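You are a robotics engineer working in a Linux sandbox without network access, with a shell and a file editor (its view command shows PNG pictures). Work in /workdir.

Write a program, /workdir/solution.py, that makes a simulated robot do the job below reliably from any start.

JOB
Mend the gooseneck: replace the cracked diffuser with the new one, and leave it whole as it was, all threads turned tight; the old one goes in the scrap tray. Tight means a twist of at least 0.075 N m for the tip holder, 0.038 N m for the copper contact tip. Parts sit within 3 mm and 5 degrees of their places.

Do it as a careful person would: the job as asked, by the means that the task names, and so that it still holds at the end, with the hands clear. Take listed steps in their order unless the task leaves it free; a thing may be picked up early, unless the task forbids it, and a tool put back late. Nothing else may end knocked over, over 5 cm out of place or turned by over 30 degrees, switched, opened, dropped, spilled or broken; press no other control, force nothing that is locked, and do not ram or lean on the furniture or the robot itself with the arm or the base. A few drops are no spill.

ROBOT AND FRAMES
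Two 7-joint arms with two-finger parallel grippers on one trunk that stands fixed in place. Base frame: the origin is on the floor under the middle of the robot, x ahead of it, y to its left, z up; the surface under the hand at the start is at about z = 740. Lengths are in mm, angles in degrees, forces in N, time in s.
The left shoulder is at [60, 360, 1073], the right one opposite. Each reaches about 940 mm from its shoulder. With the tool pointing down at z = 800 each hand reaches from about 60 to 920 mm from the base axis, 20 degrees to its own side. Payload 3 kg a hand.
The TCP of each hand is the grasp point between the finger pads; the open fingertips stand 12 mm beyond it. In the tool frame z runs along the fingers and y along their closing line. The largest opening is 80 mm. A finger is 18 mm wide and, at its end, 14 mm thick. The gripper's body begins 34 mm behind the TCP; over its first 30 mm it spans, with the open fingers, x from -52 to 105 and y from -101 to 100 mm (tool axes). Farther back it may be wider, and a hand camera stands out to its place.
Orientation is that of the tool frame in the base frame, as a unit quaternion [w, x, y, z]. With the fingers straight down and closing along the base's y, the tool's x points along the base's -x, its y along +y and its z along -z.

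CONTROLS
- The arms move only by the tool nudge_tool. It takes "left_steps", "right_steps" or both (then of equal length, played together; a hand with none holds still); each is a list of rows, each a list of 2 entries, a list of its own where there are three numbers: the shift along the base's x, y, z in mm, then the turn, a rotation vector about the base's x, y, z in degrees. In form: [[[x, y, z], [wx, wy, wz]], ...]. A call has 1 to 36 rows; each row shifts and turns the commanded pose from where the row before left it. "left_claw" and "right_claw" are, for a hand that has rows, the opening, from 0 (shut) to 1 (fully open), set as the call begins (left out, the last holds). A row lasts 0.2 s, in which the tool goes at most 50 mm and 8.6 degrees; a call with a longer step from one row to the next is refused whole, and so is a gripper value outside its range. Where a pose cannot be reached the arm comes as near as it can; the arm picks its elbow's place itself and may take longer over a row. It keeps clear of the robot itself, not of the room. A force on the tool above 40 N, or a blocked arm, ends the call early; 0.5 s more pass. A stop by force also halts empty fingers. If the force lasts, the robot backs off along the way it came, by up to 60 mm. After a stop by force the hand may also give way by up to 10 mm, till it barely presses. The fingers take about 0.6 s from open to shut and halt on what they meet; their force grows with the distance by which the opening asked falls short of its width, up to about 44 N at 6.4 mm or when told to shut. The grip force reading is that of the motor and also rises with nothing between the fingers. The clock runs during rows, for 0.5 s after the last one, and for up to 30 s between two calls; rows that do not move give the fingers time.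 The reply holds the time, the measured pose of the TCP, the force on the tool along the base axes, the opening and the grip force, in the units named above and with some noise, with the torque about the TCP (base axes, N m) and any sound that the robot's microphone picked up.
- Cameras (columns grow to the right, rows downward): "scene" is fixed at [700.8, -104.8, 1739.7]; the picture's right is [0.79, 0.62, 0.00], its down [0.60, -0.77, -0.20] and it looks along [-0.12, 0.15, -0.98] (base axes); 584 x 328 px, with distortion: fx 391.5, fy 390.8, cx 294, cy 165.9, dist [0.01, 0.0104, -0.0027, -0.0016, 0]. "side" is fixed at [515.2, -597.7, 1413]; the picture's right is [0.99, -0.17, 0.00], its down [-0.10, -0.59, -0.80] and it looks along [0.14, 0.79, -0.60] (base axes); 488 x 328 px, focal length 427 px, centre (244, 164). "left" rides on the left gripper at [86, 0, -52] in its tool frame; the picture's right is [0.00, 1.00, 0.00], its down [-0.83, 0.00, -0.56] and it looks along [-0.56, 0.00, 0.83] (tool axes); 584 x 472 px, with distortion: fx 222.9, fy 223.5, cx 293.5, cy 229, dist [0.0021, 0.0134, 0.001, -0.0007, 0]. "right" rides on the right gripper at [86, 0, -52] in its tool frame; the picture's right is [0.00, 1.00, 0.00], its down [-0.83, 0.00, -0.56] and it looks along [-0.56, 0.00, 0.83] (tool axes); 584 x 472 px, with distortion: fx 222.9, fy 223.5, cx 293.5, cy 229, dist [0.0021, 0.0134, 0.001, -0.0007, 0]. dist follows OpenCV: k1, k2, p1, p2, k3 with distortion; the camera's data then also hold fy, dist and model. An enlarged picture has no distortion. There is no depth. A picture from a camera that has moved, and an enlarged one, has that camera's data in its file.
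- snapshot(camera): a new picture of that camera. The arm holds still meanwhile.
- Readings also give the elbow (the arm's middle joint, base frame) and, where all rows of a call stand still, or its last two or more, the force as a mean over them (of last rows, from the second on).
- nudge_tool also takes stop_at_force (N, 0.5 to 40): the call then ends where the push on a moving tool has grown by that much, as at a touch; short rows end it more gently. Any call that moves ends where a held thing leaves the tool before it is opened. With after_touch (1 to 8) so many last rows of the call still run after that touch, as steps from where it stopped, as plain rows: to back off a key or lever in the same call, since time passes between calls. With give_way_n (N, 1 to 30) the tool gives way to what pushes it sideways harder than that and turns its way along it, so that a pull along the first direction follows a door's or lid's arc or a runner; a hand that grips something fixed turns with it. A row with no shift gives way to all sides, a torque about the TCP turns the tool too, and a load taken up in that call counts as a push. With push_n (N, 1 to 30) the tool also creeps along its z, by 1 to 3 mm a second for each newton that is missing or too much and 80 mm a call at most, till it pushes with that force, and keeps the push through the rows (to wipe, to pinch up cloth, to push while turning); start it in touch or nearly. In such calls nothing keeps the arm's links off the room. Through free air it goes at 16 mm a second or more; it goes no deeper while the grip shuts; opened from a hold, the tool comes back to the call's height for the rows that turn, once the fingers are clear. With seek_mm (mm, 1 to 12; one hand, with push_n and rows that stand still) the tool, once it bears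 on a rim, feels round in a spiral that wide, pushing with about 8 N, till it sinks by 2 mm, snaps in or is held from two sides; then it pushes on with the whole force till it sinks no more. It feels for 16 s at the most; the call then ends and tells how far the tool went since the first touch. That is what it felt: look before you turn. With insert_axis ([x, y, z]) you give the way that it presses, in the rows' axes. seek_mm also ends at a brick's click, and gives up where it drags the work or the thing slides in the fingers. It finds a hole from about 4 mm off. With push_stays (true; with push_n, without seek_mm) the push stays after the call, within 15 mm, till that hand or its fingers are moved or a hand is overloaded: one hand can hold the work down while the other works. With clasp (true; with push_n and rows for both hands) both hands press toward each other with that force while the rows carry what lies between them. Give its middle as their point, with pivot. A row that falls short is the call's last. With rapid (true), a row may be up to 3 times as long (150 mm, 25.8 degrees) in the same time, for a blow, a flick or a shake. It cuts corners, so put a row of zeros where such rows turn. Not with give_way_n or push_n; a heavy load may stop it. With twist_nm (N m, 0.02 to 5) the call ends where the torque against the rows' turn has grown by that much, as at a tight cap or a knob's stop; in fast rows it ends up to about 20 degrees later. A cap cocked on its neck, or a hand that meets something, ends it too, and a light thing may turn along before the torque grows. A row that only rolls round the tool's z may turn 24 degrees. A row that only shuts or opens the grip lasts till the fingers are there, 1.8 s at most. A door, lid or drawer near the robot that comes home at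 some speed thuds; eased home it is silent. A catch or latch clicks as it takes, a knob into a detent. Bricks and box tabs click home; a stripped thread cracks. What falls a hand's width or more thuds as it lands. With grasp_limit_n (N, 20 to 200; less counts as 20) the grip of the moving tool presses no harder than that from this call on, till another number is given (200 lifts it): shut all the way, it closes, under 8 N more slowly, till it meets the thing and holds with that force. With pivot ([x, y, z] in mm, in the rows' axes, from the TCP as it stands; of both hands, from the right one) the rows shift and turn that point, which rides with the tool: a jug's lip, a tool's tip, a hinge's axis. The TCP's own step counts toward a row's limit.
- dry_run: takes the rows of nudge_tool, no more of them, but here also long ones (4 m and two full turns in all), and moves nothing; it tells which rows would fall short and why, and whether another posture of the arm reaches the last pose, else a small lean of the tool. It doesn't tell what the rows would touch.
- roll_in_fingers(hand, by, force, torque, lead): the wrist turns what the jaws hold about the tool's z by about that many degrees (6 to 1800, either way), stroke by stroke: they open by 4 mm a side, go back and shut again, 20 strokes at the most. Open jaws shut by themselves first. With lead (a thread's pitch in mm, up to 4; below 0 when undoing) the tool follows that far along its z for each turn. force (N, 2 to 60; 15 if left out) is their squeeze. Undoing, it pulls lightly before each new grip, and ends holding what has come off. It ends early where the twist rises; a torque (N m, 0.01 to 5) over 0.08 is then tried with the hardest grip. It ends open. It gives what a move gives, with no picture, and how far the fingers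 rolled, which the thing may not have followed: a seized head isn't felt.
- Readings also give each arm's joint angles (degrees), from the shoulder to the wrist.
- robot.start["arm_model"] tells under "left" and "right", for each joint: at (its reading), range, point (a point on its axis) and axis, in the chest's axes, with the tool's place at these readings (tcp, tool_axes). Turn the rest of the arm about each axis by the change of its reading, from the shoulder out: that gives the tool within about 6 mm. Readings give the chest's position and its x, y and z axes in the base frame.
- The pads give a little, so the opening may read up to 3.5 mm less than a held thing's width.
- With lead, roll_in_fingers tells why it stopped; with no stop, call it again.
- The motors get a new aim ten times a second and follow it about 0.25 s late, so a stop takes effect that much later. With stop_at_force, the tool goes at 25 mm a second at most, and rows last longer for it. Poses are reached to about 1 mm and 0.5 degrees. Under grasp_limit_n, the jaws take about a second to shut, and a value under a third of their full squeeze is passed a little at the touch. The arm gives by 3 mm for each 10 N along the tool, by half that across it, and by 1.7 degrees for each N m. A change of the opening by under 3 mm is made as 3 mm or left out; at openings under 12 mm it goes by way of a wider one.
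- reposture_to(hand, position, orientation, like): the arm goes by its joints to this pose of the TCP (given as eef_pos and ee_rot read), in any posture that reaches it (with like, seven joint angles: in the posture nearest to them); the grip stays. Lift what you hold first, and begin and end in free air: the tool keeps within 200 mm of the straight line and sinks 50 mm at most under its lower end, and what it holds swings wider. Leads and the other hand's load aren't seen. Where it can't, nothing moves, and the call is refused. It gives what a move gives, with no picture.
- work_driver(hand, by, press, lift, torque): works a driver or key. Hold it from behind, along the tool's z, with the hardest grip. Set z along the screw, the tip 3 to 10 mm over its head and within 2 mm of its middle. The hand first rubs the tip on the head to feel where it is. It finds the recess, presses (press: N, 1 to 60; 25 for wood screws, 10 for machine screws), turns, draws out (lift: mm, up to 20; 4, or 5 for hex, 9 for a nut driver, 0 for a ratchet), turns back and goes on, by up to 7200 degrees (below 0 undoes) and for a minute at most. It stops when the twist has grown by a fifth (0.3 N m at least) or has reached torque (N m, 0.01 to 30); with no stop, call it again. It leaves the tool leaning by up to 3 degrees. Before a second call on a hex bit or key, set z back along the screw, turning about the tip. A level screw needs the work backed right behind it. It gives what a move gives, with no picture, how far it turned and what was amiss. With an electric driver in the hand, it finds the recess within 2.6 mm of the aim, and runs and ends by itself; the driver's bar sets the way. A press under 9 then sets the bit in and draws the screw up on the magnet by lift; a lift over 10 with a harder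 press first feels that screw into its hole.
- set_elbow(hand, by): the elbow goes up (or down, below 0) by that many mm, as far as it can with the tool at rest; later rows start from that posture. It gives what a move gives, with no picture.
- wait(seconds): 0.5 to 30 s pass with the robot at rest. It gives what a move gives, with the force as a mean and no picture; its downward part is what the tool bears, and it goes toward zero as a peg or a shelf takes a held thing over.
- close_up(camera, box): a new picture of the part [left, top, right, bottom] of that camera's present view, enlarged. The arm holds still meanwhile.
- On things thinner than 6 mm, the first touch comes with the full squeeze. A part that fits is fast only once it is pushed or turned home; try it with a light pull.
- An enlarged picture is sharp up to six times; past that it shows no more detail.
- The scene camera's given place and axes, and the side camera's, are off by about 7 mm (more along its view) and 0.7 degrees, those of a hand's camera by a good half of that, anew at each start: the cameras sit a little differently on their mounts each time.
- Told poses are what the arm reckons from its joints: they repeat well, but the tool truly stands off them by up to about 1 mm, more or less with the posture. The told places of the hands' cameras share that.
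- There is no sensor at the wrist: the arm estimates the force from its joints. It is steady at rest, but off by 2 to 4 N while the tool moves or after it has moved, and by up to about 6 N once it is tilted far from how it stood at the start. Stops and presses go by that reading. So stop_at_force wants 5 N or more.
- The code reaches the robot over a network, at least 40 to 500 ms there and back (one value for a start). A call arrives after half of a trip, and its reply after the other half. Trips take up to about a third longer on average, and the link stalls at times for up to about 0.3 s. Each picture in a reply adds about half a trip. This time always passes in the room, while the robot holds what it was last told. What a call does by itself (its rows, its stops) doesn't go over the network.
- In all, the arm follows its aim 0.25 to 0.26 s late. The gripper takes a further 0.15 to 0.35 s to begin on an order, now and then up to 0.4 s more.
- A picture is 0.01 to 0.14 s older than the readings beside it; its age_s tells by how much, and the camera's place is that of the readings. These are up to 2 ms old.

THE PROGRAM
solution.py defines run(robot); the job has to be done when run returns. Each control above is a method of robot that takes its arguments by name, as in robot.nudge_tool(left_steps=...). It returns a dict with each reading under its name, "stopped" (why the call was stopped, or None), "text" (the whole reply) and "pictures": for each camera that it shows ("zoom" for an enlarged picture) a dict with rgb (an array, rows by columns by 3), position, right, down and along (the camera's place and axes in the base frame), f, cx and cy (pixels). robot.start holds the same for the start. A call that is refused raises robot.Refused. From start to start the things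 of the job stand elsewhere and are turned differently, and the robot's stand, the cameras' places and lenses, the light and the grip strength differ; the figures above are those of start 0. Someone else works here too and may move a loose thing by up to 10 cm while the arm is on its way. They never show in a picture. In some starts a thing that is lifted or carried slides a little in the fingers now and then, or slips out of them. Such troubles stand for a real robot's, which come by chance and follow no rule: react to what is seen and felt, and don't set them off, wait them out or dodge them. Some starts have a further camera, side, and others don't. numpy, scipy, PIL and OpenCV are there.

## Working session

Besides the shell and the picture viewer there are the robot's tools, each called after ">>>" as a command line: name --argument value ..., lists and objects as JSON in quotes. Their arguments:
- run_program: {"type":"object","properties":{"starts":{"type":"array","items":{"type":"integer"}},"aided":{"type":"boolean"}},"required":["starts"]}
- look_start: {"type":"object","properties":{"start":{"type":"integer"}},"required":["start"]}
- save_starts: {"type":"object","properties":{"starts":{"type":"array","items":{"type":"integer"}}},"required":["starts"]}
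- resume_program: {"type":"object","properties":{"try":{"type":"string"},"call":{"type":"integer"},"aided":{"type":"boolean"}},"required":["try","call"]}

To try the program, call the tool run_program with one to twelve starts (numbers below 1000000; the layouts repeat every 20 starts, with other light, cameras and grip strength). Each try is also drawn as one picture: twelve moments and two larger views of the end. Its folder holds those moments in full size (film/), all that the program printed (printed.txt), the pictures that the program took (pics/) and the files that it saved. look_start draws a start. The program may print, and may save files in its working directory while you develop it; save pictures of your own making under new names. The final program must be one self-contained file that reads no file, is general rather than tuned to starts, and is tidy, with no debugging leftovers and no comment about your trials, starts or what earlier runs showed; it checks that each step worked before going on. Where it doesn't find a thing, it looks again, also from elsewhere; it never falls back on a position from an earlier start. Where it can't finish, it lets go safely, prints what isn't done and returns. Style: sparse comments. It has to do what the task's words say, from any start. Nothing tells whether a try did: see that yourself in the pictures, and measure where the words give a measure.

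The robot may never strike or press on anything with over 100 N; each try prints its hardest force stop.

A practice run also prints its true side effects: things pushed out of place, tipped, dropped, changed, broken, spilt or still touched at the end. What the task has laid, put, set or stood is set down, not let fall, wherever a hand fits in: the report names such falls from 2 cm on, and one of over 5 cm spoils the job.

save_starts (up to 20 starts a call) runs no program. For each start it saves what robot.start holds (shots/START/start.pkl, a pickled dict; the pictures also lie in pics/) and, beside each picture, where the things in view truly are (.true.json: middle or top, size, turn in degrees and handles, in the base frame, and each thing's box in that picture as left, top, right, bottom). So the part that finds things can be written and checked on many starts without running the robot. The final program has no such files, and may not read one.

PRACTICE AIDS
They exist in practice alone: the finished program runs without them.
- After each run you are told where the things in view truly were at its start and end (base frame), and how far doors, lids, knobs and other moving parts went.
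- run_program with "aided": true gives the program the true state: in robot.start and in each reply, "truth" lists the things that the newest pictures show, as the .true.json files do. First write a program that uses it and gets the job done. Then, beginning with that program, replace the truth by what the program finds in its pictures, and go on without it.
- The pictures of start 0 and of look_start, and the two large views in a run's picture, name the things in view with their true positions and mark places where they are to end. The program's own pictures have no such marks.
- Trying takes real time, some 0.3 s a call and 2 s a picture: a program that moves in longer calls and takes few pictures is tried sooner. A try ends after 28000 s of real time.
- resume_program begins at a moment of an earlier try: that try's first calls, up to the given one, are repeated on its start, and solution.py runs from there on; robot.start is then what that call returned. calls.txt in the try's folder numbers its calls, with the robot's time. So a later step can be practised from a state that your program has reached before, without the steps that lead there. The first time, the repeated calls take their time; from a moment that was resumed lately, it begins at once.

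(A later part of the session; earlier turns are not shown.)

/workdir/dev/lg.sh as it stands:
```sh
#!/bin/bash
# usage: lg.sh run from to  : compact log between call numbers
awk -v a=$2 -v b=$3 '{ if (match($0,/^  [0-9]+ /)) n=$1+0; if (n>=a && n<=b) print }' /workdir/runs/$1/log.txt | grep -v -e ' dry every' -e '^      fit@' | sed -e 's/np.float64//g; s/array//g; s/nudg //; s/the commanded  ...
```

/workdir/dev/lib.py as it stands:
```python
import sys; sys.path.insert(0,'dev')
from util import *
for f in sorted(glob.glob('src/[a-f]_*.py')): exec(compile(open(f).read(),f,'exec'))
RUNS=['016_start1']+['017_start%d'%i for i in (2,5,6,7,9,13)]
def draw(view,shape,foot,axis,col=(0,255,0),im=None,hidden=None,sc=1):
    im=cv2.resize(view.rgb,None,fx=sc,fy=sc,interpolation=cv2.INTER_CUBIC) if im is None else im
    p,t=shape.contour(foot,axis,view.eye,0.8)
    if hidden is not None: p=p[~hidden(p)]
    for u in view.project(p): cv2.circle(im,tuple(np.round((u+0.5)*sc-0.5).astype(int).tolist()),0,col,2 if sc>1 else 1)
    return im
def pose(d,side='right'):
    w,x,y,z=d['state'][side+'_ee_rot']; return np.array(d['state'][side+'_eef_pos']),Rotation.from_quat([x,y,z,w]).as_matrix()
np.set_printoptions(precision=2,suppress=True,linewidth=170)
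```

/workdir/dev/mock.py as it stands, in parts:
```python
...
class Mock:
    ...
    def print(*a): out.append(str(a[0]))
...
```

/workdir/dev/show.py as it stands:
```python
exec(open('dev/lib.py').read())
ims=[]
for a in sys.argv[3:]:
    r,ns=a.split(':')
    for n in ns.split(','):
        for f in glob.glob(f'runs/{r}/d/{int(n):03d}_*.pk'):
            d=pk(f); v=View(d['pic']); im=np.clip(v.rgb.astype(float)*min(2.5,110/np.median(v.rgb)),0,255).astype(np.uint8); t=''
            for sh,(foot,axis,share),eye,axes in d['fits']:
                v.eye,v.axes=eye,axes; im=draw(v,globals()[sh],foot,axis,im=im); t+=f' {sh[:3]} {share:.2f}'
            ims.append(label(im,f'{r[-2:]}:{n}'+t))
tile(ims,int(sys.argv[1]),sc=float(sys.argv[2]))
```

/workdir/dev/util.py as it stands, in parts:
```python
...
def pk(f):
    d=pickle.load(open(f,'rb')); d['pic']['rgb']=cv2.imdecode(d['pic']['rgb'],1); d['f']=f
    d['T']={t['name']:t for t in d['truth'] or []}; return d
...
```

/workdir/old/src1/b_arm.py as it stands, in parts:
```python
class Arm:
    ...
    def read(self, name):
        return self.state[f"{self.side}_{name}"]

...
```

```bash
cd /workdir; sed -n '/^  20[0-9] /,$p' runs/030_start59/log.txt | grep -E 'fit@|REC|WAY|!!!|STEP|TRAY' | cut -c1-170 | head -70; cat > dev/tint.py <<'E'
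import re,glob,sys,numpy as np
L={'NOZZLE':84,'HOLDER':41,'DIFFUSER':23.5}
num=lambda s:np.array([float(x) for x in re.findall(r'-?\d+\.?\d*',s)])
rows=[]
for f in sorted(sum([glob.glob(f'runs/{p}_*/log.txt') for p in sys.argv[1:]],[])):
    for l in open(f):
        m=re.match(r'\s+fit@(\d+) (\w+) \[([^\]]*)\] \[([^\]]*)\] ([\d.]+)',l)
        if m: fit=m
        m=re.match(r'\s+REC (.*?) (True|False) ([\d.]+) tint \[(.*?)\] foot_h (\S+)\s+TRUE \[([^\]]*)\]',l)
        if m and float(m[3])>0.6:
            foot,ax=num(fit[3]),num(fit[4]); c=foot+ax*(9 if fit[2]=='HOLDER' else L[fit[2]]/2); e=np.linalg.norm(c-num(m[6]))
            rows.append((m[1],e<12,float(m[3]),num(m[4]),m[2],f[5:-8],fit[1],round(e,1)))
np.set_printoptions(precision=2,suppress=True)
for name in sorted({r[0] for r in rows}):
    t=np.array([r[3] for r in rows if r[0]==name and r[1]])
    print(name,len(t)); print(np.percentile(t,[0,1,5,50,95,99,100],axis=0).T)
    print('  false accepted:')
    for r in sorted([r for r in rows if r[0]==name and not r[1] and r[4]=='True'],key=lambda r:-r[2])[:25]: print('    ',r[2:])
E
python dev/tint.py 022 023 024 025 026 030
```

```text
      fit@202 DIFFUSER [675.13  21.56 760.15] [-0.7   0.71  0.  ] 0.72
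      WAY left cracked diffuser None
      WAY right cracked diffuser None
      WAY left cracked diffuser None
      WAY right cracked diffuser None
      TRAY [681. 309.   0.] 90.0
      fit@206 DIFFUSER [659.2   37.79 758.04] [ 0.71 -0.71  0.05] 0.75
      fit@210 DIFFUSER [657.32  39.21 855.87] [0.05 0.04 1.  ] 0.40
      REC cracked diffuser False 0.40 tint [-0.39  0.42  1.16] foot_h 115.0  TRUE [667.0, 30.0, 757.0] tilt 90
      fit@214 DIFFUSER [ 828.7  -256.32  750.06] [0.8  0.61 0.02] 0.71
      REC cracked diffuser False 0.71 tint [-0.39  0.03  0.19] foot_h 9.2  TRUE [667.0, 30.0, 757.0] tilt 90
      fit@215 DIFFUSER [ 735.52 -610.61  750.69] [-1.   -0.03 -0.01] 0.67
      REC cracked diffuser False 0.67 tint [-0.37  0.06  0.28] foot_h 9.8  TRUE [667.0, 30.0, 757.0] tilt 90
      fit@216 DIFFUSER [690.38 140.35 758.68] [0.01 0.98 0.19] 0.66
      REC cracked diffuser False 0.66 tint [-0.31 -0.09 -0.04] foot_h 17.8  TRUE [667.0, 30.0, 757.0] tilt 90
      fit@217 DIFFUSER [623.48 162.22 754.03] [ 0.01 -0.98 -0.18] 0.67
      fit@218 DIFFUSER [ 545.03 -612.35  750.65] [-1.    0.01  0.  ] 0.77
      REC cracked diffuser False 0.77 tint [-0.5   0.06  0.27] foot_h 9.7  TRUE [667.0, 30.0, 757.0] tilt 90
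      fit@219 DIFFUSER [658.7  283.85 754.17] [-0.99  0.12 -0.01] 0.68
      REC cracked diffuser False 0.68 tint [-0.48  1.53  0.15] foot_h 13.3  TRUE [667.0, 30.0, 757.0] tilt 90
      fit@220 DIFFUSER [664.05 258.59 753.57] [-1.   -0.01  0.03] 0.72
      REC cracked diffuser False 0.72 tint [-0.55  1.45  0.13] foot_h 12.7  TRUE [667.0, 30.0, 757.0] tilt 90
      fit@221 DIFFUSER [659.31 321.47 753.59] [-0.97  0.25  0.01] 0.67
      REC cracked diffuser False 0.67 tint [-0.48  1.56  0.14] foot_h 12.7  TRUE [667.0, 30.0, 757.0] tilt 90
      fit@224 DIFFUSER [658.68  38.36 757.36] [ 0.69 -0.72  0.04] 0.84
      REC cracked diffuser False 0.84 tint [-0.21  0.28  0.17] foot_h 16.5  TRUE [667.0, 30.0, 757.0] tilt 90
      fit@225 DIFFUSER [333.78 101.83 750.15] [-0.79 -0.61 -0.03] 0.65
      REC cracked diffuser False 0.65 tint [-0.43 -0.04 -0.07] foot_h 9.3  TRUE [667.0, 30.0, 757.0] tilt 90
      fit@226 DIFFUSER [ 406.57 -611.39  750.17] [-1.    0.    0.01] 0.74
      REC cracked diffuser False 0.74 tint [-0.41  0.06  0.24] foot_h 9.3  TRUE [667.0, 30.0, 757.0] tilt 90
      fit@227 DIFFUSER [614.3   25.79 748.81] [0.89 0.01 0.46] 0.73
      REC cracked diffuser False 0.73 tint [-0.34 -0.1  -0.08] foot_h 7.9  TRUE [667.0, 30.0, 757.0] tilt 90
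      fit@228 DIFFUSER [953.54 408.31 750.3 ] [-0.46  0.89 -0.01] 0.47
      REC cracked diffuser False 0.47 tint [-0.22  0.    0.02] foot_h 9.4  TRUE [667.0, 30.0, 757.0] tilt 90
      fit@229 DIFFUSER [627.95 154.07 767.47] [-0.89  0.05 -0.45] 0.69
      REC cracked diffuser False 0.69 tint [-0.38 -0.08 -0.04] foot_h 26.6  TRUE [667.0, 30.0, 757.0] tilt 90
      fit@230 DIFFUSER [629.62 292.03 754.05] [1.   0.06 0.04] 0.60
      REC cracked diffuser False 0.60 tint [-0.34  1.54  0.13] foot_h 13.1  TRUE [667.0, 30.0, 757.0] tilt 90
      fit@231 DIFFUSER [651.82 274.5  753.69] [-0.03 -1.    0.01] 0.72
      REC cracked diffuser False 0.72 tint [-0.52  1.46  0.16] foot_h 12.8  TRUE [667.0, 30.0, 757.0] tilt 90
      fit@232 DIFFUSER [627.47 325.57 755.09] [ 0.95  0.32 -0.03] 0.63
      REC cracked diffuser False 0.63 tint [-0.42  1.43  0.12] foot_h 14.2  TRUE [667.0, 30.0, 757.0] tilt 90
      fit@235 DIFFUSER [ 828.75 -261.89  750.22] [0.97 0.24 0.01] 0.64
      REC cracked diffuser False 0.64 tint [-0.17  0.03  0.22] foot_h 9.3  TRUE [667.0, 30.0, 757.0] tilt 90
      fit@236 DIFFUSER [ 981.69 -610.49  749.84] [-0.99  0.1   0.05] 0.69
      REC cracked diffuser False 0.69 tint [-0.51  0.06  0.3 ] foot_h 8.9  TRUE [667.0, 30.0, 757.0] tilt 90
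      fit@237 DIFFUSER [337.56  95.66 749.88] [ 0.05 -1.    0.02] 0.85
      REC cracked diffuser False 0.85 tint [-1.16  0.    0.03] foot_h 9.0  TRUE [667.0, 30.0, 757.0] tilt 90
      fit@238 DIFFUSER [338.21 342.5  751.23] [-0.07  1.   -0.05] 0.55
      REC cracked diffuser False 0.55 tint [-0.18  0.03  0.06] foot_h 10.3  TRUE [667.0, 30.0, 757.0] tilt 90
      fit@239 DIFFUSER [ 924.48 -606.76  750.57] [-0.98 -0.18 -0.02] 0.72
      REC cracked diffuser False 0.72 tint [-0.41  0.06  0.29] foot_h 9.7  TRUE [667.0, 30.0, 757.0] tilt 90
      fit@240 DIFFUSER [337.39 359.35 750.69] [ 0.01 -1.   -0.  ] 0.52
      REC cracked diffuser False 0.52 tint [-0.16  0.03  0.05] foot_h 9.8  TRUE [667.0, 30.0, 757.0] tilt 90
      fit@241 DIFFUSER [1040.56 -607.62  750.55] [-1.    0.05  0.02] 0.69
      REC cracked diffuser False 0.69 tint [-0.49  0.06  0.25] foot_h 9.7  TRUE [667.0, 30.0, 757.0] tilt 90
      fit@244 DIFFUSER [660.02  36.95 757.79] [ 0.71 -0.71  0.06] 0.80
      REC cracked diffuser False 0.80 tint [-0.38  0.29  0.18] foot_h 16.9  TRUE [667.0, 30.0, 757.0] tilt 90
      fit@245 DIFFUSER [ 685.02 -184.26  754.54] [ 0.96  0.19 -0.21] 0.68
      fit@246 DIFFUSER [ 506.36 -208.8   739.41] [-0.02 -0.02  1.  ] 0.89
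      fit@247 DIFFUSER [706.08  79.4  759.36] [-0.98  0.01  0.18] 0.74
      REC cracked diffuser False 0.74 tint [-0.86 -0.07  0.08] foot_h 18.5  TRUE [667.0, 30.0, 757.0] tilt 90
      fit@248 DIFFUSER [340.05 -59.89 750.24] [-0.05  1.    0.  ] 0.84
      REC cracked diffuser False 0.84 tint [-1.1  -0.01 -0.02] foot_h 9.3  TRUE [667.0, 30.0, 757.0] tilt 90
      fit@249 DIFFUSER [885.42 501.15 750.23] [-0.85  0.53 -0.02] 0.49
      REC cracked diffuser False 0.49 tint [-0.41  0.02  0.06] foot_h 9.3  TRUE [667.0, 30.0, 757.0] tilt 90
      fit@250 DIFFUSER [647.09 686.51 750.66] [ 0.99  0.13 -0.02] 0.69
      REC cracked diffuser False 0.69 tint [-0.26  0.05  0.23] foot_h 9.8  TRUE [667.0, 30.0, 757.0] tilt 90
      fit@251 DIFFUSER [662.15 351.57 754.21] [ 1.    0.03 -0.03] 0.68
      REC cracked diffuser False 0.68 tint [-0.35  1.77  0.08] foot_h 13.3  TRUE [667.0, 30.0, 757.0] tilt 90
cracked diffuser 331
[[-0.96 -0.8  -0.6  -0.29 -0.06  0.04  0.11]
 [ 0.23  0.24  0.26  0.3   0.35  1.17  1.51]
 [ 0.07  0.08  0.1   0.18  0.25  0.32  0.35]]
  false accepted:
     (0.77, array([-0.59,  0.68,  0.6 ]), 'True', '026_start49', '332', np.float64(444.5))
     (0.77, array([-0.64,  0.68,  0.61]), 'True', '026_start49', '392', np.float64(441.8))
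     (0.77, array([-0.78,  1.42,  0.12]), 'True', '030_start50', '109', np.float64(31.1))
     (0.77, array([-0.44,  1.82,  0.11]), 'True', '030_start59', '409', np.float64(350.4))
     (0.76, array([-0.7 ,  0.7 ,  0.66]), 'True', '026_start49', '271', np.float64(451.6))
     (0.76, array([-0.75,  1.47,  0.1 ]), 'True', '030_start50', '111', np.float64(51.2))
     (0.75, array([-0.85,  1.38,  0.04]), 'True', '030_start50', '115', np.float64(54.5))
     (0.75, array([-0.85,  1.38,  0.03]), 'True', '030_start50', '276', np.float64(54.0))
     (0.73, array([-0.34,  1.44,  0.04]), 'True', '030_start59', '535', np.float64(338.7))
     (0.72, array([-1.26,  0.7 ,  0.07]), 'True', '030_start53', '326', np.float64(322.8))
     (0.72, array([-0.61,  1.45,  0.  ]), 'True', '030_start59', '411', np.float64(340.5))
new diffuser 259
[[-0.38 -0.24  0.07  0.55  0.78  0.85  0.89]
 [-0.05 -0.05 -0.05 -0.03  0.02  0.04  0.06]
 [-0.09 -0.08 -0.07 -0.04  0.08  0.14  0.16]]
  false accepted:
     (0.73, array([ 0.63, -0.05, -0.04]), 'True', '022_start39', '382', np.float64(454.0))
     (0.73, array([ 0.77, -0.02, -0.  ]), 'True', '026_start48', '580', np.float64(416.1))
     (0.72, array([-1.07, -0.  ,  0.05]), 'True', '026_start48', '953', np.float64(395.1))
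     (0.71, array([ 0.83, -0.05, -0.03]), 'True', '022_start39', '181', np.float64(453.9))
     (0.7, array([ 0.86, -0.04, -0.02]), 'True', '022_start39', '324', np.float64(424.1))
     (0.7, array([ 0.8 , -0.03, -0.01]), 'True', '026_start48', '338', np.float64(374.8))
     (0.69, array([ 0.63, -0.05, -0.04]), 'True', '022_start39', '183', np.float64(453.2))
     (0.69, array([ 0.92, -0.04, -0.03]), 'True', '022_start39', '237', np.float64(423.5))
     (0.69, array([ 0.83, -0.04, -0.02]), 'True', '022_start39', '303', np.float64(423.5))
     (0.69, array([ 0.91, -0.04, -0.03]), 'True', '022_start39', '314', np.float64(423.7))
     (0.68, array([ 0.85, -0.04, -0.03]), 'True', '022_start39', '334', np.float64(423.6))
     (0.68, array([ 0.73, -0.05, -0.04]), 'True', '022_start39', '423', np.float64(454.0))
     (0.68, array([ 0.5 , -0.02, -0.01]), 'True', '026_start48', '458', np.float64(395.0))
     (0.67, array([-0.18,  0.06,  0.08]), 'True', '026_start48', '788', np.float64(260.1))
     (0.65, array([ 0.68, -0.05, -0.04]), 'True', '022_start39', '185', np.float64(452.7))
     (0.65, array([ 0.91, -0.05, -0.02]), 'True', '022_start39', '239', np.float64(447.1))
     (0.65, array([ 0.9 , -0.05, -0.03]), 'True', '022_start39', '248', np.float64(444.6))
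     (0.65, array([ 0.58, -0.05, -0.04]), 'True', '022_start39', '250', np.float64(454.0))
     (0.65, array([ 0.64, -0.05, -0.04]), 'True', '022_start39', '271', np.float64(452.3))
     (0.65, array([ 0.72, -0.05, -0.04]), 'True', '022_start39', '446', np.float64(453.5))
     (0.65, array([ 0.92, -0.04, -0.03]), 'True', '022_start39', '496', np.float64(423.9))
     (0.64, array([0.17, 0.04, 0.17]), 'True', '022_start39', '17', np.float64(306.8))
     (0.64, array([ 0.93, -0.04, -0.03]), 'True', '022_start39', '194', np.float64(423.8))
     (0.64, array([ 0.93, -0.04, -0.03]), 'True', '022_start39', '216', np.float64(424.2))
     (0.64, array([ 0.95, -0.04, -0.02]), 'True', '022_start39', '227', np.float64(423.8))
nozzle 266
[[-0.99 -0.89 -0.78 -0.46 -0.16 -0.01  0.06]
 [ 0.12  0.14  0.25  0.57  0.73  0.76  0.76]
 [-0.05  0.01  0.13  0.4   0.71  0.78  0.79]]
  false accepted:
tip holder 359
[[-0.79 -0.7  -0.64 -0.36 -0.09  0.    0.07]
 [ 0.37  0.41  0.42  0.58  0.69  0.7   0.72]
 [ 0.74  0.76  0.8   0.91  0.99  1.03  1.2 ]]
  false accepted:
     (0.82, array([-0.72,  0.42,  0.19]), 'True', '026_start44', '1042', np.float64(1238.6))
     (0.78, array([0.14, 0.02, 0.06]), 'True', '026_start44', '377', np.float64(1229.0))
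     (0.76, array([-0.26,  0.4 ,  1.22]), 'True', '022_start23', '186', np.float64(327.4))
     (0.76, array([-0.26,  0.41,  1.22]), 'True', '022_start23', '226', np.float64(327.3))
     (0.76, array([-0.23,  0.41,  0.12]), 'True', '026_start44', '302', np.float64(1221.6))
     (0.75, array([-0.24,  0.4 ,  1.22]), 'True', '022_start23', '196', np.float64(327.6))
     (0.74, array([-0.24,  0.41,  1.22]), 'True', '022_start23', '156', np.float64(327.3))
     (0.74, array([-0.23,  0.41,  1.23]), 'True', '022_start23', '236', np.float64(327.5))
     (0.73, array([-0.26,  0.4 ,  1.22]), 'True', '022_start23', '216', np.float64(327.8))
     (0.72, array([-0.32,  0.38,  0.72]), 'True', '022_start23', '89', np.float64(334.0))
     (0.71, array([-0.23,  0.41,  1.22]), 'True', '022_start23', '176', np.float64(327.6))
     (0.71, array([0.16, 0.03, 0.22]), 'True', '026_start44', '965', np.float64(1493.6))
     (0.7, array([-0.32,  0.4 ,  1.22]), 'True', '022_start23', '166', np.float64(327.2))
     (0.7, array([-0.29,  0.4 ,  1.22]), 'True', '022_start23', '206', np.float64(327.3))
     (0.69, array([-0.52,  0.37,  0.86]), 'True', '022_start23', '91', np.float64(336.1))
     (0.69, array([-0.28,  0.4 ,  1.21]), 'True', '022_start23', '246', np.float64(327.7))
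     (0.69, array([-0.74,  1.14,  0.21]), 'True', '026_start44', '826', np.float64(1196.7))
     (0.68, array([-0.8 ,  1.22,  0.22]), 'True', '026_start44', '700', np.float64(1198.6))
     (0.67, array([-0.86,  0.71,  0.71]), 'True', '026_start44', '498', np.float64(952.6))
```

```bash
cd /workdir; cat >> dev/tint.py <<'E'
print()
for r in rows:
    if r[1] and (r[0]=='cracked diffuser' and r[3][1]>0.38 or r[0]=='nozzle' and r[3][1]<0.3 or r[0]=='tip holder' and r[3][2]>1.05): print(r[0],r[2:])
E
python dev/tint.py 022 023 024 025 026 030 | sed -n '/^$/,$p'
```

```text
nozzle (0.87, array([-0.89,  0.23,  0.15]), 'True', '022_start37', '232', np.float64(0.5))
nozzle (0.81, array([-0.88,  0.16,  0.01]), 'True', '022_start37', '253', np.float64(1.7))
cracked diffuser (0.95, array([-0.63,  0.41,  0.26]), 'True', '026_start41', '151', np.float64(0.5))
nozzle (0.88, array([-0.52,  0.25,  0.13]), 'True', '026_start42', '217', np.float64(1.2))
nozzle (0.86, array([-0.59,  0.14, -0.05]), 'True', '026_start42', '234', np.float64(1.7))
nozzle (0.83, array([-0.43,  0.26,  0.1 ]), 'True', '026_start46', '229', np.float64(1.2))
nozzle (0.74, array([-0.38,  0.19, -0.03]), 'True', '026_start46', '249', np.float64(0.7))
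cracked diffuser (0.94, array([-0.87,  0.39,  0.21]), 'True', '026_start49', '143', np.float64(1.8))
cracked diffuser (0.96, array([-0.81,  0.45,  0.25]), 'True', '026_start49', '202', np.float64(1.3))
cracked diffuser (0.91, array([-0.96,  0.43,  0.2 ]), 'True', '026_start49', '221', np.float64(1.7))
cracked diffuser (0.92, array([-0.79,  0.53,  0.28]), 'True', '026_start49', '250', np.float64(2.2))
cracked diffuser (0.65, array([-0.33,  1.36,  0.09]), 'False', '026_start49', '308', np.float64(7.0))
cracked diffuser (0.67, array([-0.37,  0.77,  0.08]), 'False', '026_start49', '320', np.float64(3.4))
cracked diffuser (0.65, array([-0.33,  1.34,  0.09]), 'False', '026_start49', '369', np.float64(6.9))
cracked diffuser (0.7, array([-0.37,  0.56,  0.09]), 'False', '026_start49', '381', np.float64(3.3))
cracked diffuser (0.67, array([-0.43,  1.35,  0.09]), 'False', '026_start49', '430', np.float64(7.1))
nozzle (0.81, array([-0.5 ,  0.2 ,  0.02]), 'True', '030_start44', '372', np.float64(2.1))
nozzle (0.89, array([-0.49,  0.26,  0.09]), 'True', '030_start50', '58', np.float64(1.8))
nozzle (0.85, array([-0.54,  0.19,  0.06]), 'True', '030_start52', '317', np.float64(1.9))
cracked diffuser (0.65, array([-0.45,  1.51,  0.29]), 'True', '030_start53', '151', np.float64(1.2))
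cracked diffuser (0.79, array([-0.55,  0.42,  0.25]), 'True', '030_start53', '352', np.float64(0.9))
nozzle (0.86, array([-0.44,  0.14, -0.  ]), 'True', '030_start53', '490', np.float64(2.7))
nozzle (0.85, array([-0.67,  0.28,  0.14]), 'True', '030_start54', '310', np.float64(1.0))
nozzle (0.87, array([-0.79,  0.14,  0.03]), 'True', '030_start54', '347', np.float64(2.6))
nozzle (0.85, array([-0.54,  0.17,  0.05]), 'True', '030_start55', '347', np.float64(1.9))
tip holder (0.78, array([-0.36,  0.44,  1.16]), 'True', '030_start56', '245', np.float64(2.0))
tip holder (0.81, array([-0.51,  0.43,  1.2 ]), 'True', '030_start56', '265', np.float64(0.7))
nozzle (0.86, array([-0.54,  0.16,  0.05]), 'True', '030_start56', '883', np.float64(1.4))
nozzle (0.9, array([-0.9 ,  0.23,  0.14]), 'True', '030_start57', '1349', np.float64(0.6))
nozzle (0.83, array([-0.81,  0.25,  0.14]), 'True', '030_start59', '481', np.float64(1.5))
nozzle (0.79, array([-0.99,  0.12,  0.03]), 'True', '030_start59', '497', np.float64(2.3))
```

```bash
cd /workdir; dev/lg.sh 030_start57 100 135 230 | grep -v 'REC.*False'
```

```text
 100 t254 l force=8.0 [659.5, 41.7, 878.6] y-0.0 p0.1 F[0.3, -1.7, -0.6] w42.9 g0 
 101 t255 l [659.5, 41.7, 878.7] y-0.0 p0.1 F[0.3, -1.7, -0.7] w42.9 g0 
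 102 t256 l [659.3, 40.1, 879.0] y-0.0 p0.1 F[2.2, -2.3, 0.7] w42.9 g0 
 103 t257 l [659.7, 41.5, 878.7] y-0.0 p0.1 F[1.7, -3.0, 1.2] w42.9 g0 
 104 t258 l force=8.0 [659.9, 41.6, 870.2] y-0.0 p0.1 F[0.2, -3.0, 1.2] w42.9 g0 
 105 t259 l _claw=0.0 [658.9, 40.8, 871.0] y-0.0 p-0.2 F[1.5, -2.8, 0.4] w18.2 g34 
 106 t261 l [658.8, 41.0, 889.5] y-0.1 p-0.2 F[0.5, -4.7, -3.1] w18.2 g34 
 107 t262 l [659.4, 41.9, 910.5] y-0.0 p-0.2 F[0.9, -1.1, 0.4] w19.0 g0 
 108 t263 l [659.4, 42.1, 931.6] y0.0 p0.0 F[1.8, 1.5, -1.1] w17.7 g34 
 109 t266 l [708.2, 311.9, 1005.6] y0.3 p-0.1 F[1.2, -2.8, 1.6] w17.7 g34 
 TRAY [678. 312. 0.] 90.0
 HELD cracked diffuser True [-3.22 3.66 12.5 ] lean 20.6 foot-post [ 51.99 274.48 253.1 ] TRUE [710.0, 312.0, 988.0] tilt 1
 WAY left cracked diffuser None
!!! the hand does not get into the tray
 113 t270 l [484.0, -85.2, 931.0] y-50.1 p0.1 F[2.2, -1.1, -0.2] w17.7 g34 
 HELD cracked diffuser False [-3.22 3.66 12.5 ] lean 20.6 foot-post [-170.49 -126.46 178.51] TRUE [485.0, -86.0, 914.0] tilt 1
 WAY left cracked diffuser ((-21.08), ([485.04, -80.04, 758.77]), -140, (-55.0), 35.7, ([0., 0., 0.]))
 118 t277 l [485.4, -80.5, 932.1] y-139.7 p-55.3 F[4.3, -5.3, 1.1] w17.7 g34 
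 119 t279 l [485.4, -79.7, 793.1] y-140.1 p-55.0 F[5.4, -3.3, 2.0] w17.7 g34 
 120 t282 l force=6.0 [485.3, -79.3, 765.7] y-140.1 p-55.0 F[3.9, -5.1, 0.9] w17.7 g34 row 12 : TOUCH; 
 121 t283 l _claw=0.45 [485.3, -79.3, 765.7] y-140.1 p-55.0 F[3.9, -5.2, 1.0] w35.6 g0 
 122 t285 l [484.9, -79.3, 790.8] y-140.1 p-55.0 F[5.7, -3.3, -1.2] w35.6 g0 
 123 t287 l [485.7, -79.8, 1005.1] y-140.3 p-54.8 F[4.7, -3.9, 0.0] w35.6 g0 
 REC cracked diffuser True 0.86  foot_h 11.2 TRUE [485.0, -68.0, 749.0] tilt 90
 125 t294 l [420.1, 480.3, 1129.0] y0.1 p-0.1 F[2.7, -1.5, -0.2] w35.6 g0 
 126 t297 r _claw=1.0 [469.4, -77.6, 1004.4] y34.2 p0.2 F[0.3, 0.2, -1.6] w79.8 g0 
 REC cracked diffuser True 0.80  foot_h 10.0 TRUE [485.0, -68.0, 749.0] tilt 90
 128 t300 r [420.2, -480.7, 1131.0] y0.3 p-0.1 F[-1.2, 0.0, -1.9] w79.8 g0 
 WAY left cracked diffuser ((3.22), ([478.69, -71.71, 754.11]), 39.39, 0, (42.76), ([0., 0., 0.]))
 130 t304 l _claw=0.53 [478.8, -72.4, 1005.5] y39.3 p0.0 F[1.5, -0.8, -1.5] w42.6 g0 
 131 t306 l [478.8, -71.9, 787.3] y39.3 p-0.1 F[1.9, -2.0, 1.9] w42.6 g0 
 REC cracked diffuser True 0.90  foot_h 7.7 TRUE [485.0, -68.0, 749.0] tilt 90
 133 t308 l force=8.0 [479.9, -70.9, 762.5] y39.3 p-0.1 F[1.3, 0.4, 3.2] w42.6 g0 
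 134 t309 l force=8.0 [479.4, -71.1, 752.9] y39.3 p-0.1 F[1.6, -1.0, 1.7] w42.6 g0 
 135 t311 l _claw=0.0 [479.2, -71.2, 752.7] y39.3 p-0.1 F[1.9, -1.7, 1.7] w16.6 g34 
```

```bash
cd /workdir; dev/lg.sh 030_start57 136 175 250 | grep -v 'REC.*False'; grep -E '!!!|STEP|WAY' runs/030_start57/log.txt | cut -c1-100 | uniq -c | sed -n '20,90p'
```

```text
 136 t312 l [479.3, -70.4, 772.4] y39.3 p-0.1 F[3.4, -1.5, -0.7] w16.6 g34 
 137 t314 l [479.6, -70.8, 932.1] y39.3 p-0.1 F[1.8, -1.4, -0.4] w16.6 g34 
 138 t316 set_ l by=150.0 [479.9, -70.5, 931.9] y39.3 p-0.2 F[1.1, -1.8, 1.5] w16.6 g34 left hand out of reach, approached as far as the arm can: row 1
 139 t317 set_ l by=150.0 [479.6, -70.8, 931.8] y39.3 p-0.1 F[0.5, -2.4, 0.3] w16.6 g34 left hand out of reach, approached as far as the arm can: row 1
 140 t318 l [500.0, -36.1, 939.0] y35.9 p-0.3 F[1.0, -2.7, 0.8] w16.6 g34 
@@ DROP cracked diffuser [-160.08 -76.36 199. ]
 141 t319 l _claw=0.28 [562.5, 69.0, 958.4] y25.2 p-0.1 F[2.1, -2.2, 0.3] w22.6 g0 heard: thud
!!! the cracked diffuser slipped out of the fingers
 142 t321 l _claw=0.38 [562.3, 68.9, 958.8] y25.2 p0.1 F[2.4, -1.9, 0.4] w30.7 g0 
 143 t322 l [562.1, 68.4, 1005.0] y25.2 p0.1 F[2.2, -0.9, -1.0] w30.7 g0 
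 144 t323 set_ l by=150.0 [562.3, 68.6, 1004.7] y25.2 p0.1 F[2.1, -1.4, -0.9] w30.7 g0 left hand out of reach, approached as far as the arm can: row 1
 145 t324 set_ l by=150.0 [562.3, 68.6, 1004.7] y25.2 p0.1 F[2.2, -1.4, -0.8] w30.7 g0 left hand out of reach, approached as far as the arm can: row 1
 146 t324 set_ l by=150.0 [562.3, 68.6, 1004.7] y25.2 p0.1 F[2.1, -1.4, -0.8] w30.7 g0 left hand out of reach, approached as far as the arm can: row 1
 147 t325 set_ l by=150.0 [562.3, 68.7, 1004.7] y25.2 p0.1 F[2.2, -1.4, -0.8] w30.7 g0 left hand out of reach, approached as far as the arm can: row 1
 148 t328 wait r conds=2.0 [420.3, -480.2, 1130.8] y0.3 p-0.1 F[-0.5, 0.2, -3.3] w79.8 g0 
 149 t329 set_ l by=150.0 [562.3, 68.7, 1004.7] y25.2 p0.1 F[2.2, -1.3, -0.8] w30.7 g0 left hand out of reach, approached as far as the arm can: row 1
 150 t331 l _claw=1.0 [544.9, 79.1, 1100.0] y-30.3 p0.0 F[2.2, -1.9, -0.3] w80.1 g0 
 REC cracked diffuser True 0.85  foot_h 8.7 TRUE [504.0, -62.0, 749.0] tilt 90
 153 t332 set_ l by=150.0 [545.2, 79.1, 1099.9] y-30.0 p0.0 F[2.3, -2.1, -0.3] w80.1 g0 left hand out of reach, approached as far as the arm can: row 1
 154 t335 l [420.1, 480.4, 1130.2] y0.0 p0.0 F[0.2, -2.8, 1.3] w80.1 g0 
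 155 t338 r _claw=1.0 [486.9, -69.7, 1004.3] y33.8 p-0.1 F[-1.0, -0.9, -1.6] w79.8 g0 
 REC cracked diffuser True 0.85  foot_h 8.8 TRUE [504.0, -62.0, 749.0] tilt 90
 157 t342 r [420.5, -481.0, 1130.8] y0.3 p0.0 F[-0.3, 2.6, -0.6] w79.8 g0 
 WAY left cracked diffuser ((9.02), ([500.85, -67.41, 753.5 ]), -114.36, 0, (42.76), ([0., 0., 0.]))
 159 t343 set_ l by=150.0 [420.4, 479.9, 1130.2] y0.0 p0.0 F[0.7, -1.0, 1.2] w80.1 g0 left hand out of reach, approached as far as the arm can: row 1
 160 t347 l _claw=0.53 [501.8, -68.0, 1004.4] y-114.7 p-0.1 F[2.1, -0.9, 0.8] w42.9 g0 
 161 t349 l [500.5, -66.9, 787.5] y-114.0 p0.2 F[1.6, -1.2, -0.1] w42.9 g0 
 REC cracked diffuser True 0.88  foot_h 8.0 TRUE [504.0, -62.0, 749.0] tilt 90
 163 t351 l force=8.0 [500.8, -67.1, 761.1] y-114.0 p0.2 F[1.3, -0.3, 0.9] w42.9 g0 
 164 t352 l force=8.0 [501.4, -66.7, 753.2] y-114.0 p0.3 F[1.0, -1.2, 2.2] w42.9 g0 
 165 t354 l _claw=0.0 [501.1, -66.9, 752.8] y-114.1 p-0.1 F[2.8, -1.1, 0.1] w16.6 g34 
 166 t356 l [501.2, -67.0, 772.9] y-114.1 p-0.1 F[1.8, -2.2, -0.5] w16.6 g34 
 167 t358 l [501.5, -66.9, 931.3] y-114.0 p0.1 F[1.6, -3.0, 0.3] w16.6 g34 
 168 t359 set_ l by=150.0 [501.8, -66.5, 931.7] y-114.0 p0.2 F[1.3, -2.2, -0.2] w16.6 g34 left hand out of reach, approached as far as the arm can: row 1
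 169 t360 set_ l by=150.0 [501.5, -66.6, 931.5] y-114.0 p0.1 F[1.2, -2.4, -0.2] w16.6 g34 left hand out of reach, approached as far as the arm can: row 1
 170 t361 l [528.1, -17.3, 941.1] y-98.9 p0.0 F[1.2, -3.3, 0.9] w16.6 g34 
@@ DROP cracked diffuser [-131.98 -57.56 201.1 ]
 171 t363 l _claw=0.28 [570.1, 59.3, 956.0] y-76.1 p0.1 F[1.6, -2.2, -1.2] w22.6 g0 heard: thud
!!! the cracked diffuser slipped out of the fingers
 172 t364 l _claw=0.38 [570.1, 59.2, 956.1] y-76.1 p0.1 F[1.5, -2.3, -1.2] w30.7 g0 
 173 t365 l [570.2, 59.3, 1004.6] y-76.1 p0.1 F[1.5, -2.9, -0.1] w30.7 g0 
 174 t366 set_ l by=150.0 [570.3, 59.5, 1004.4] y-76.1 p0.1 F[2.0, -0.9, 0.5] w30.7 g0 left hand out of reach, approached as far as the arm can: row 1
 175 t367 set_ l by=150.0 [570.2, 59.4, 1004.4] y-76.1 p0.1 F[1.9, -1.0, 0.5] w30.7 g0 left hand out of reach, approached as far as the arm can: row 1
      1       WAY left cracked diffuser (np.float64(9.025636132006174), array([500.85, -67.41, 753.5 ]), -11
      1 !!! the cracked diffuser slipped out of the fingers
      1       WAY left cracked diffuser None
      1       WAY right cracked diffuser None
      1       WAY left cracked diffuser None
      1       WAY right cracked diffuser None
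      1 !!! no hand can get at the cracked diffuser
      1       WAY left cracked diffuser None
      1       WAY right cracked diffuser None
      1       WAY left cracked diffuser None
      1       WAY right cracked diffuser None
      1 !!! no hand can get at the cracked diffuser
      1       WAY left cracked diffuser None
      1       WAY right cracked diffuser None
      1       WAY left cracked diffuser None
      1       WAY right cracked diffuser None
      1 !!! no hand can get at the cracked diffuser
      1       WAY left cracked diffuser None
      1       WAY right cracked diffuser None
      1       WAY left cracked diffuser None
      1       WAY right cracked diffuser None
      1 !!! no hand can get at the cracked diffuser
      1       WAY left cracked diffuser None
      1       WAY right cracked diffuser None
      1       WAY left cracked diffuser (np.float64(92.51951363387496), array([633.45, 132.56, 772.82]), 0, 
      1       WAY left cracked diffuser None
      1       WAY right cracked diffuser None
      1       WAY left cracked diffuser None
      1       WAY right cracked diffuser None
      1 !!! no hand can get at the cracked diffuser
      1       WAY left cracked diffuser None
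      1       WAY right cracked diffuser None
      1       WAY left cracked diffuser None
      1       WAY right cracked diffuser None
      1 !!! no hand can get at the cracked diffuser
      1       WAY left cracked diffuser None
      1       WAY right cracked diffuser None
      1       WAY left cracked diffuser None
      1       WAY right cracked diffuser None
      1 !!! no hand can get at the cracked diffuser
      1 === STEP 1238 ['fit the new diffuser']
      1       WAY right new diffuser (np.float64(2.963309121594988), array([613.71, -51.85, 755.03]), 90, 0,
      1       WAY right new diffuser (np.float64(20.205729420029826), array([569.26, -22.86, 755.09]), 90, 0
      1 === STEP 1280 ['screw the tip holder tight']
      1       WAY right tip holder (np.float64(1.8588096909722929), array([560.59,  13.36, 756.16]), 30, 0, 
      1 === STEP 1311 ['tighten the contact tip']
      1 === STEP 1319 ['push the nozzle home']
      1       WAY right nozzle (np.float64(1.1187109027213622), array([ 581.95, -234.66,  798.95]), 10, 0, 4
      1 !!! the nozzle slipped out of the fingers
      1       WAY right nozzle (np.float64(25.849041049575646), array([ 639.77, -230.97,  757.6 ]), 182.6174
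      1 !!! the nozzle slipped out of the fingers
      1       WAY right nozzle (np.float64(25.69421421784019), array([ 606.94, -306.74,  757.54]), -0.564292
      1       WAY right nozzle (np.float64(-5.6093713640120555), array([ 560.7 , -165.46,  791.58]), 100, np
      1       WAY right nozzle (np.float64(1.12889783126085), array([ 558.36, -159.33,  798.82]), 20, 0, 49.
      1 === STEP 1419 ['see that the cracked diffuser is still in the tray']
      1       WAY left cracked diffuser None
      1       WAY right cracked diffuser None
      1       WAY left cracked diffuser (np.float64(73.9222202752431), array([620.33,  66.67, 772.56]), 0, 3
      1       WAY left cracked diffuser None
      1       WAY right cracked diffuser None
      1       WAY left cracked diffuser (np.float64(16.76402632906301), array([659.53, 132.85, 771.37]), -90
      1       WAY left cracked diffuser None
      1       WAY right cracked diffuser None
      1       WAY left cracked diffuser (np.float64(-40.13103567315737), array([596.08, 119.83, 756.42]), 0,
      1       WAY left cracked diffuser (np.float64(5.007083910642863), array([533.49, 178.54, 754.15]), -88
      1       WAY left cracked diffuser (np.float64(19.08585164526277), array([678.36, 319.09, 759.12]), 90,
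      2 === STEP 1792 withdraw
      1 !!! Not done: put the cracked diffuser in the scrap tray.
```

```bash
cd /workdir; python dev/show.py 3 0.8 030_start57:111,112,115,116,117 030_start53:151
```

```text
(no output)
```

View /tmp/m.png

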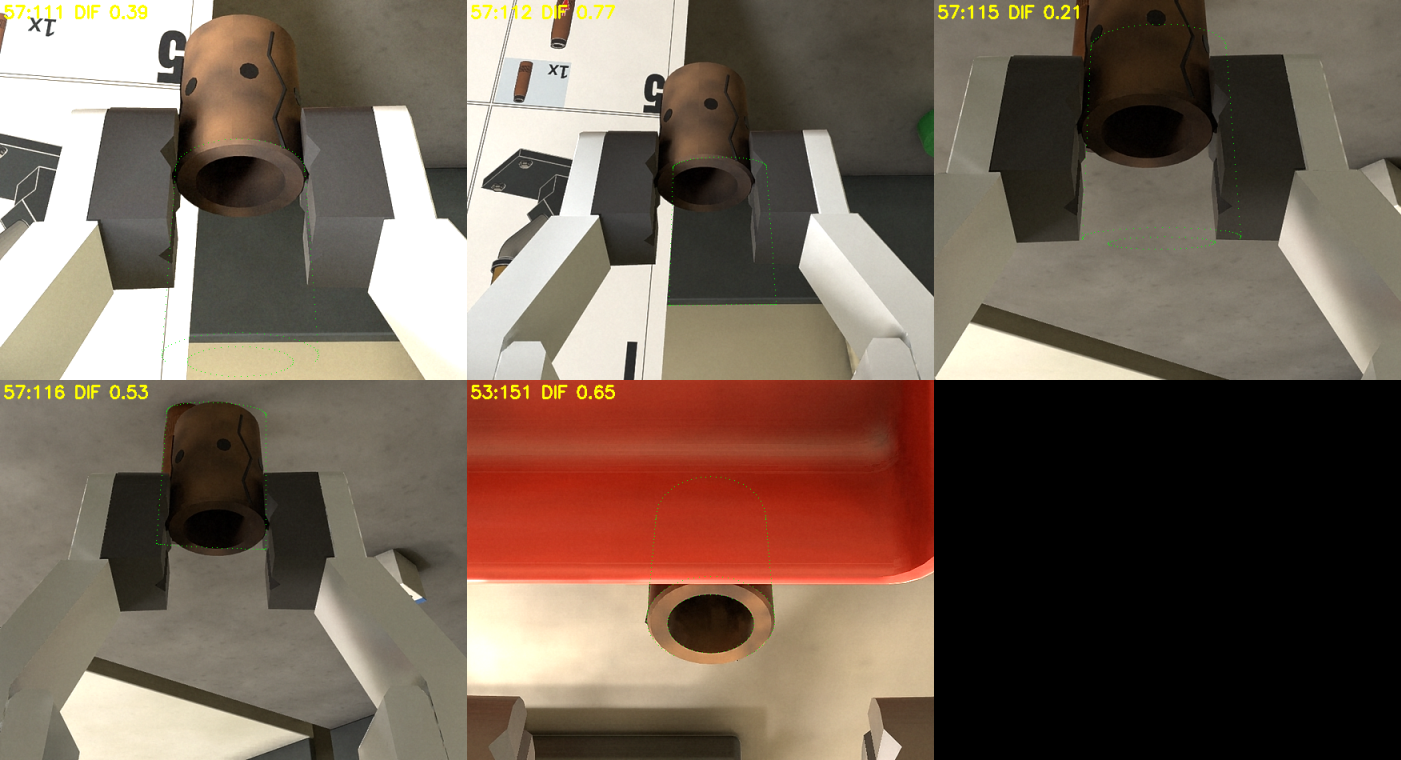

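```bash
cd /workdir; cat dev/t_ins.py; cat dev/util.py | head -30; cat dev/ed.py; nproc; grep -h HELD runs/02[2-9]*/log.txt runs/030*/log.txt | wc -l; du -sh runs
```

```text
exec(open('dev/lib.py').read())
import re,time
num=lambda s:np.array([float(x) for x in re.findall(r'-?\d+\.?\d*',s)])
class R: pass
def load_job(run,n):
    sts=sorted(int(os.path.basename(f)[:-3]) for f in glob.glob(f'runs/{run}/st/*.pk'))
    st=pickle.load(open(f'runs/{run}/st/{max(k for k in sts if k<=n):03d}.pk','rb'))
    r=R(); r.start=dict(st['start']['first'],pictures=st['start']['pictures']); job=Job(r); job.__dict__.update(st['job'])
    job.tray=st['tray'] and Tray(*st['tray']); job.leaflet=st['leaflet'] and Leaflet(*st['leaflet'])
    for h,s in zip(job.hands,st['hands']): h.__dict__.update(s)
    for p,s in zip(job.parts,st['parts']): p.__dict__.update(s)
    return job
if __name__=='__main__':
  shares=[]; _l=locate
  def locate(*a,**k):
    r=_l(*a,**k); shares.append(round(r[2],2)); return r
  ims=[]; allsh={}
  for run in sorted(sum([[os.path.basename(x) for x in glob.glob(f'runs/{p}')] for p in sys.argv[1:]],[])):
    for l in open(f'runs/{run}/log.txt'):
        m=re.match(r'\s+fit@(\d+)',l)
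        if m: n=int(m[1])
        m=re.match(r'\s+HELD (.*?) (True|False) \[([^\]]*)\] lean (\S+) foot-post \[[^\]]*\]\s*(TRUE \[([^\]]*)\])?',l)
        if not m: continue
        job=load_job(run,n); d=pk(glob.glob(f'runs/{run}/d/{n:03d}_*.pk')[0]); hand=job.hands[d['cam']=='left']; hand.note(d['state'])
        v=View(d['pic'],hand.mount); hand.zoom=lambda *a:v; part=[p for p in job.parts if p.name==m[1]][0]; lean=float(m[4])
        part.held=(np.array([0,0,part.grip]),-UP) if abs(lean)<20 else (num(m[3]),np.array([-np.sin(np.radians(lean)),0,-np.cos(np.radians(lean))]))
        shares.clear(); t=time.time(); ok=job.inspect(hand,part); foot,axis=part.held
        c=hand.world(foot+axis*(9 if part is job.holder else part.shape.length/2)); e=np.linalg.norm(c-num(m[6])) if m[6] else -1
        allsh.setdefault(m[1],[]).append(shares[0])
        if not ok or e>2.5 or len(shares)>1 or np.linalg.norm(foot-num(m[3]))>0.6:
            print(run,n,m[1],ok,shares,'err %.1f'%e,foot,num(m[3]),'%.1fs'%(time.time()-t)); ims.append(label(draw(v,part.shape,hand.world(foot),hand.axes@axis),f'{run[-2:]}:{n} {shares}'))
  for k,v in allsh.items(): print(k,np.percentile(v,[0,5,10,25,50,100]))
  tile(ims[:24],6,sc=0.45)
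import json,glob,os,pickle,numpy as np,cv2
from PIL import Image
def load(f):
    p=json.load(open(f[:-4]+'.json')); p={k:(np.array(v) if isinstance(v,list) else v) for k,v in p.items()}
    p['rgb']=np.array(Image.open(f).convert('RGB')); return p
def tile(ims,cols,out='/tmp/m.png',sc=1):
    ims=[cv2.resize(i,None,fx=sc,fy=sc,interpolation=cv2.INTER_AREA if sc<1 else cv2.INTER_LINEAR) for i in ims]
    ims=[np.dstack([i]*3) if i.ndim==2 else i for i in ims]
    w=max(i.shape[1] for i in ims); h=max(i.shape[0] for i in ims)
    M=np.zeros((h*((len(ims)+cols-1)//cols),w*cols,3),np.uint8)
    for k,i in enumerate(ims): M[h*(k//cols):h*(k//cols)+i.shape[0],w*(k%cols):w*(k%cols)+i.shape[1]]=i
    Image.fromarray(M).save(out)
def pk(f):
    d=pickle.load(open(f,'rb')); d['pic']['rgb']=cv2.imdecode(d['pic']['rgb'],1); d['f']=f
    d['T']={t['name']:t for t in d['truth'] or []}; return d
def label(im,t):
    im=np.ascontiguousarray(im).copy(); cv2.putText(im,t,(4,22),0,0.7,(255,255,0),2); return im
def sub(p,a,b,n=1):
    s=open(p).read(); assert s.count(a)==n,(p,a,s.count(a)); open(p,'w').write(s.replace(a,b))
J='src/f_job.py'; H='src/e_hand.py'; P='src/c_plan.py'; B='src/d_bench.py'; G='src/a_geom.py'; S='src/b_sight.py'
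2
424
5.1G	runs
```

```bash
cd /workdir; python - <<'E'
exec(open('dev/lib.py').read())
for n in (110,124,127,132,151,156,162,177):
    for f in glob.glob(f'runs/030_start57/d/{n:03d}_*.pk'):
        d=pk(f); s=d['state']; print(n,s['left_eef_pos'],s['left_joint angles'],s['left_elbow'])
E
dev/lg.sh 030_start56 178 200 200 | grep -v 'REC.*False'
```

```text
110 [708.2, 311.9, 1005.6] [-17.1, 22.7, 24.4, 99.7, -10.7, 59.9, 11.3] [252.9, 384.0, 1335.0]
124 [485.7, -79.8, 1005.1] [28.3, 26.2, 37.1, 105.0, -67.7, 86.2, -48.9] [211.0, 221.9, 1328.0]
127 [419.9, 480.3, 1128.9] [-46.1, -35.3, 23.3, 141.0, 13.7, 72.5, -30.9] [0.0, 250.1, 1375.0]
132 [478.8, -71.9, 787.3] [-81.7, -56.7, 124.5, 109.9, 62.7, 50.9, 48.2] [86.2, 64.0, 1208.0]
151 [544.9, 79.1, 1100.0] [-103.7, -1.5, 133.5, 112.9, 0.8, 66.0, -0.7] [134.0, 310.9, 1386.9]
156 [420.3, 480.2, 1130.3] [-139.8, 49.3, 134.6, 138.9, -33.0, 81.9, 12.0] [-56.0, 535.0, 1322.9]
162 [500.5, -66.9, 787.5] [-101.7, -44.0, 145.1, 109.7, 39.7, 39.0, -95.2] [159.9, 106.9, 1253.2]
 178 t375 r [803.5, -89.4, 791.8] y0.1 p0.0 F[0.3, 0.4, 0.2] w42.6 g0 
 REC new diffuser True 0.93  foot_h -0.7 TRUE [805.0, -90.0, 752.0] tilt 0
 ENDS False cos 0.74 bore 0.95 chamfer 0.29 TRUE [805.0, -90.0, 752.0] tilt 0
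 180 t377 r force=8.0 [805.7, -90.7, 763.1] y0.1 p0.0 F[0.5, -0.5, 0.1] w42.6 g0 
 181 t378 r [805.3, -89.9, 763.6] y0.0 p0.0 F[1.4, -1.3, 0.4] w42.6 g0 
 182 t379 r force=8.0 [805.5, -89.9, 755.4] y0.0 p0.0 F[-0.5, -0.7, 0.5] w42.6 g0 
 183 t381 r _claw=0.0 [805.1, -89.9, 754.9] y0.1 p0.0 F[1.0, -0.1, -0.3] w17.4 g45 
 184 t383 r [805.2, -89.6, 775.0] y0.0 p0.0 F[0.1, 0.7, -1.8] w16.2 g45 
 185 t385 r [805.3, -90.1, 931.5] y0.0 p-0.1 F[0.6, -0.3, -0.8] w16.2 g45 
 186 t387 r [659.2, -60.0, 931.6] y0.0 p0.2 F[0.9, -1.1, -0.2] w16.2 g45 
 HELD new diffuser False [ 0.42 -0. 15.96] lean 0.4 foot-post [ -0.8 -0.14 175.54] TRUE [660.0, -60.0, 910.0] tilt 1
!!! the new diffuser is not to be made out in the fingers
 189 t390 r [509.9, -109.8, 931.4] y30.3 p-0.1 F[0.7, -0.4, 0.2] w16.2 g45 
 HELD new diffuser False [ 0.42 -0. 15.96] lean 0.4 foot-post [-150.09 -50.25 175.34] TRUE [511.0, -109.0, 910.0] tilt 1
 WAY right new diffuser ((9.23), ([ 509.93, -109.67, 756.12]), 30, (0.0), 34.2, ([0., 0., 0.]))
 194 t393 r [510.0, -109.9, 931.4] y29.5 p0.2 F[0.8, 1.0, -0.1] w16.2 g45 
 195 t395 r [509.8, -109.2, 793.7] y30.1 p-0.1 F[0.5, -0.1, 0.4] w16.2 g45 
 196 t398 r force=6.0 [509.7, -109.1, 773.4] y30.1 p-0.1 F[0.8, -0.3, 0.9] w16.2 g45 row 9 : TOUCH; 
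 197 t400 r [509.7, -109.4, 931.5] y30.1 p-0.1 F[0.5, 0.0, -1.1] w16.2 g45 
 198 t402 r [759.7, -260.1, 930.9] y10.0 p0.0 F[-0.3, 0.5, 0.0] w16.2 g46 
 HELD new diffuser True [-0.94 0.04 33.41] lean 0.6 foot-post [ 100.97 -200.04 157.39] TRUE [761.0, -260.0, 910.0] tilt 1
```

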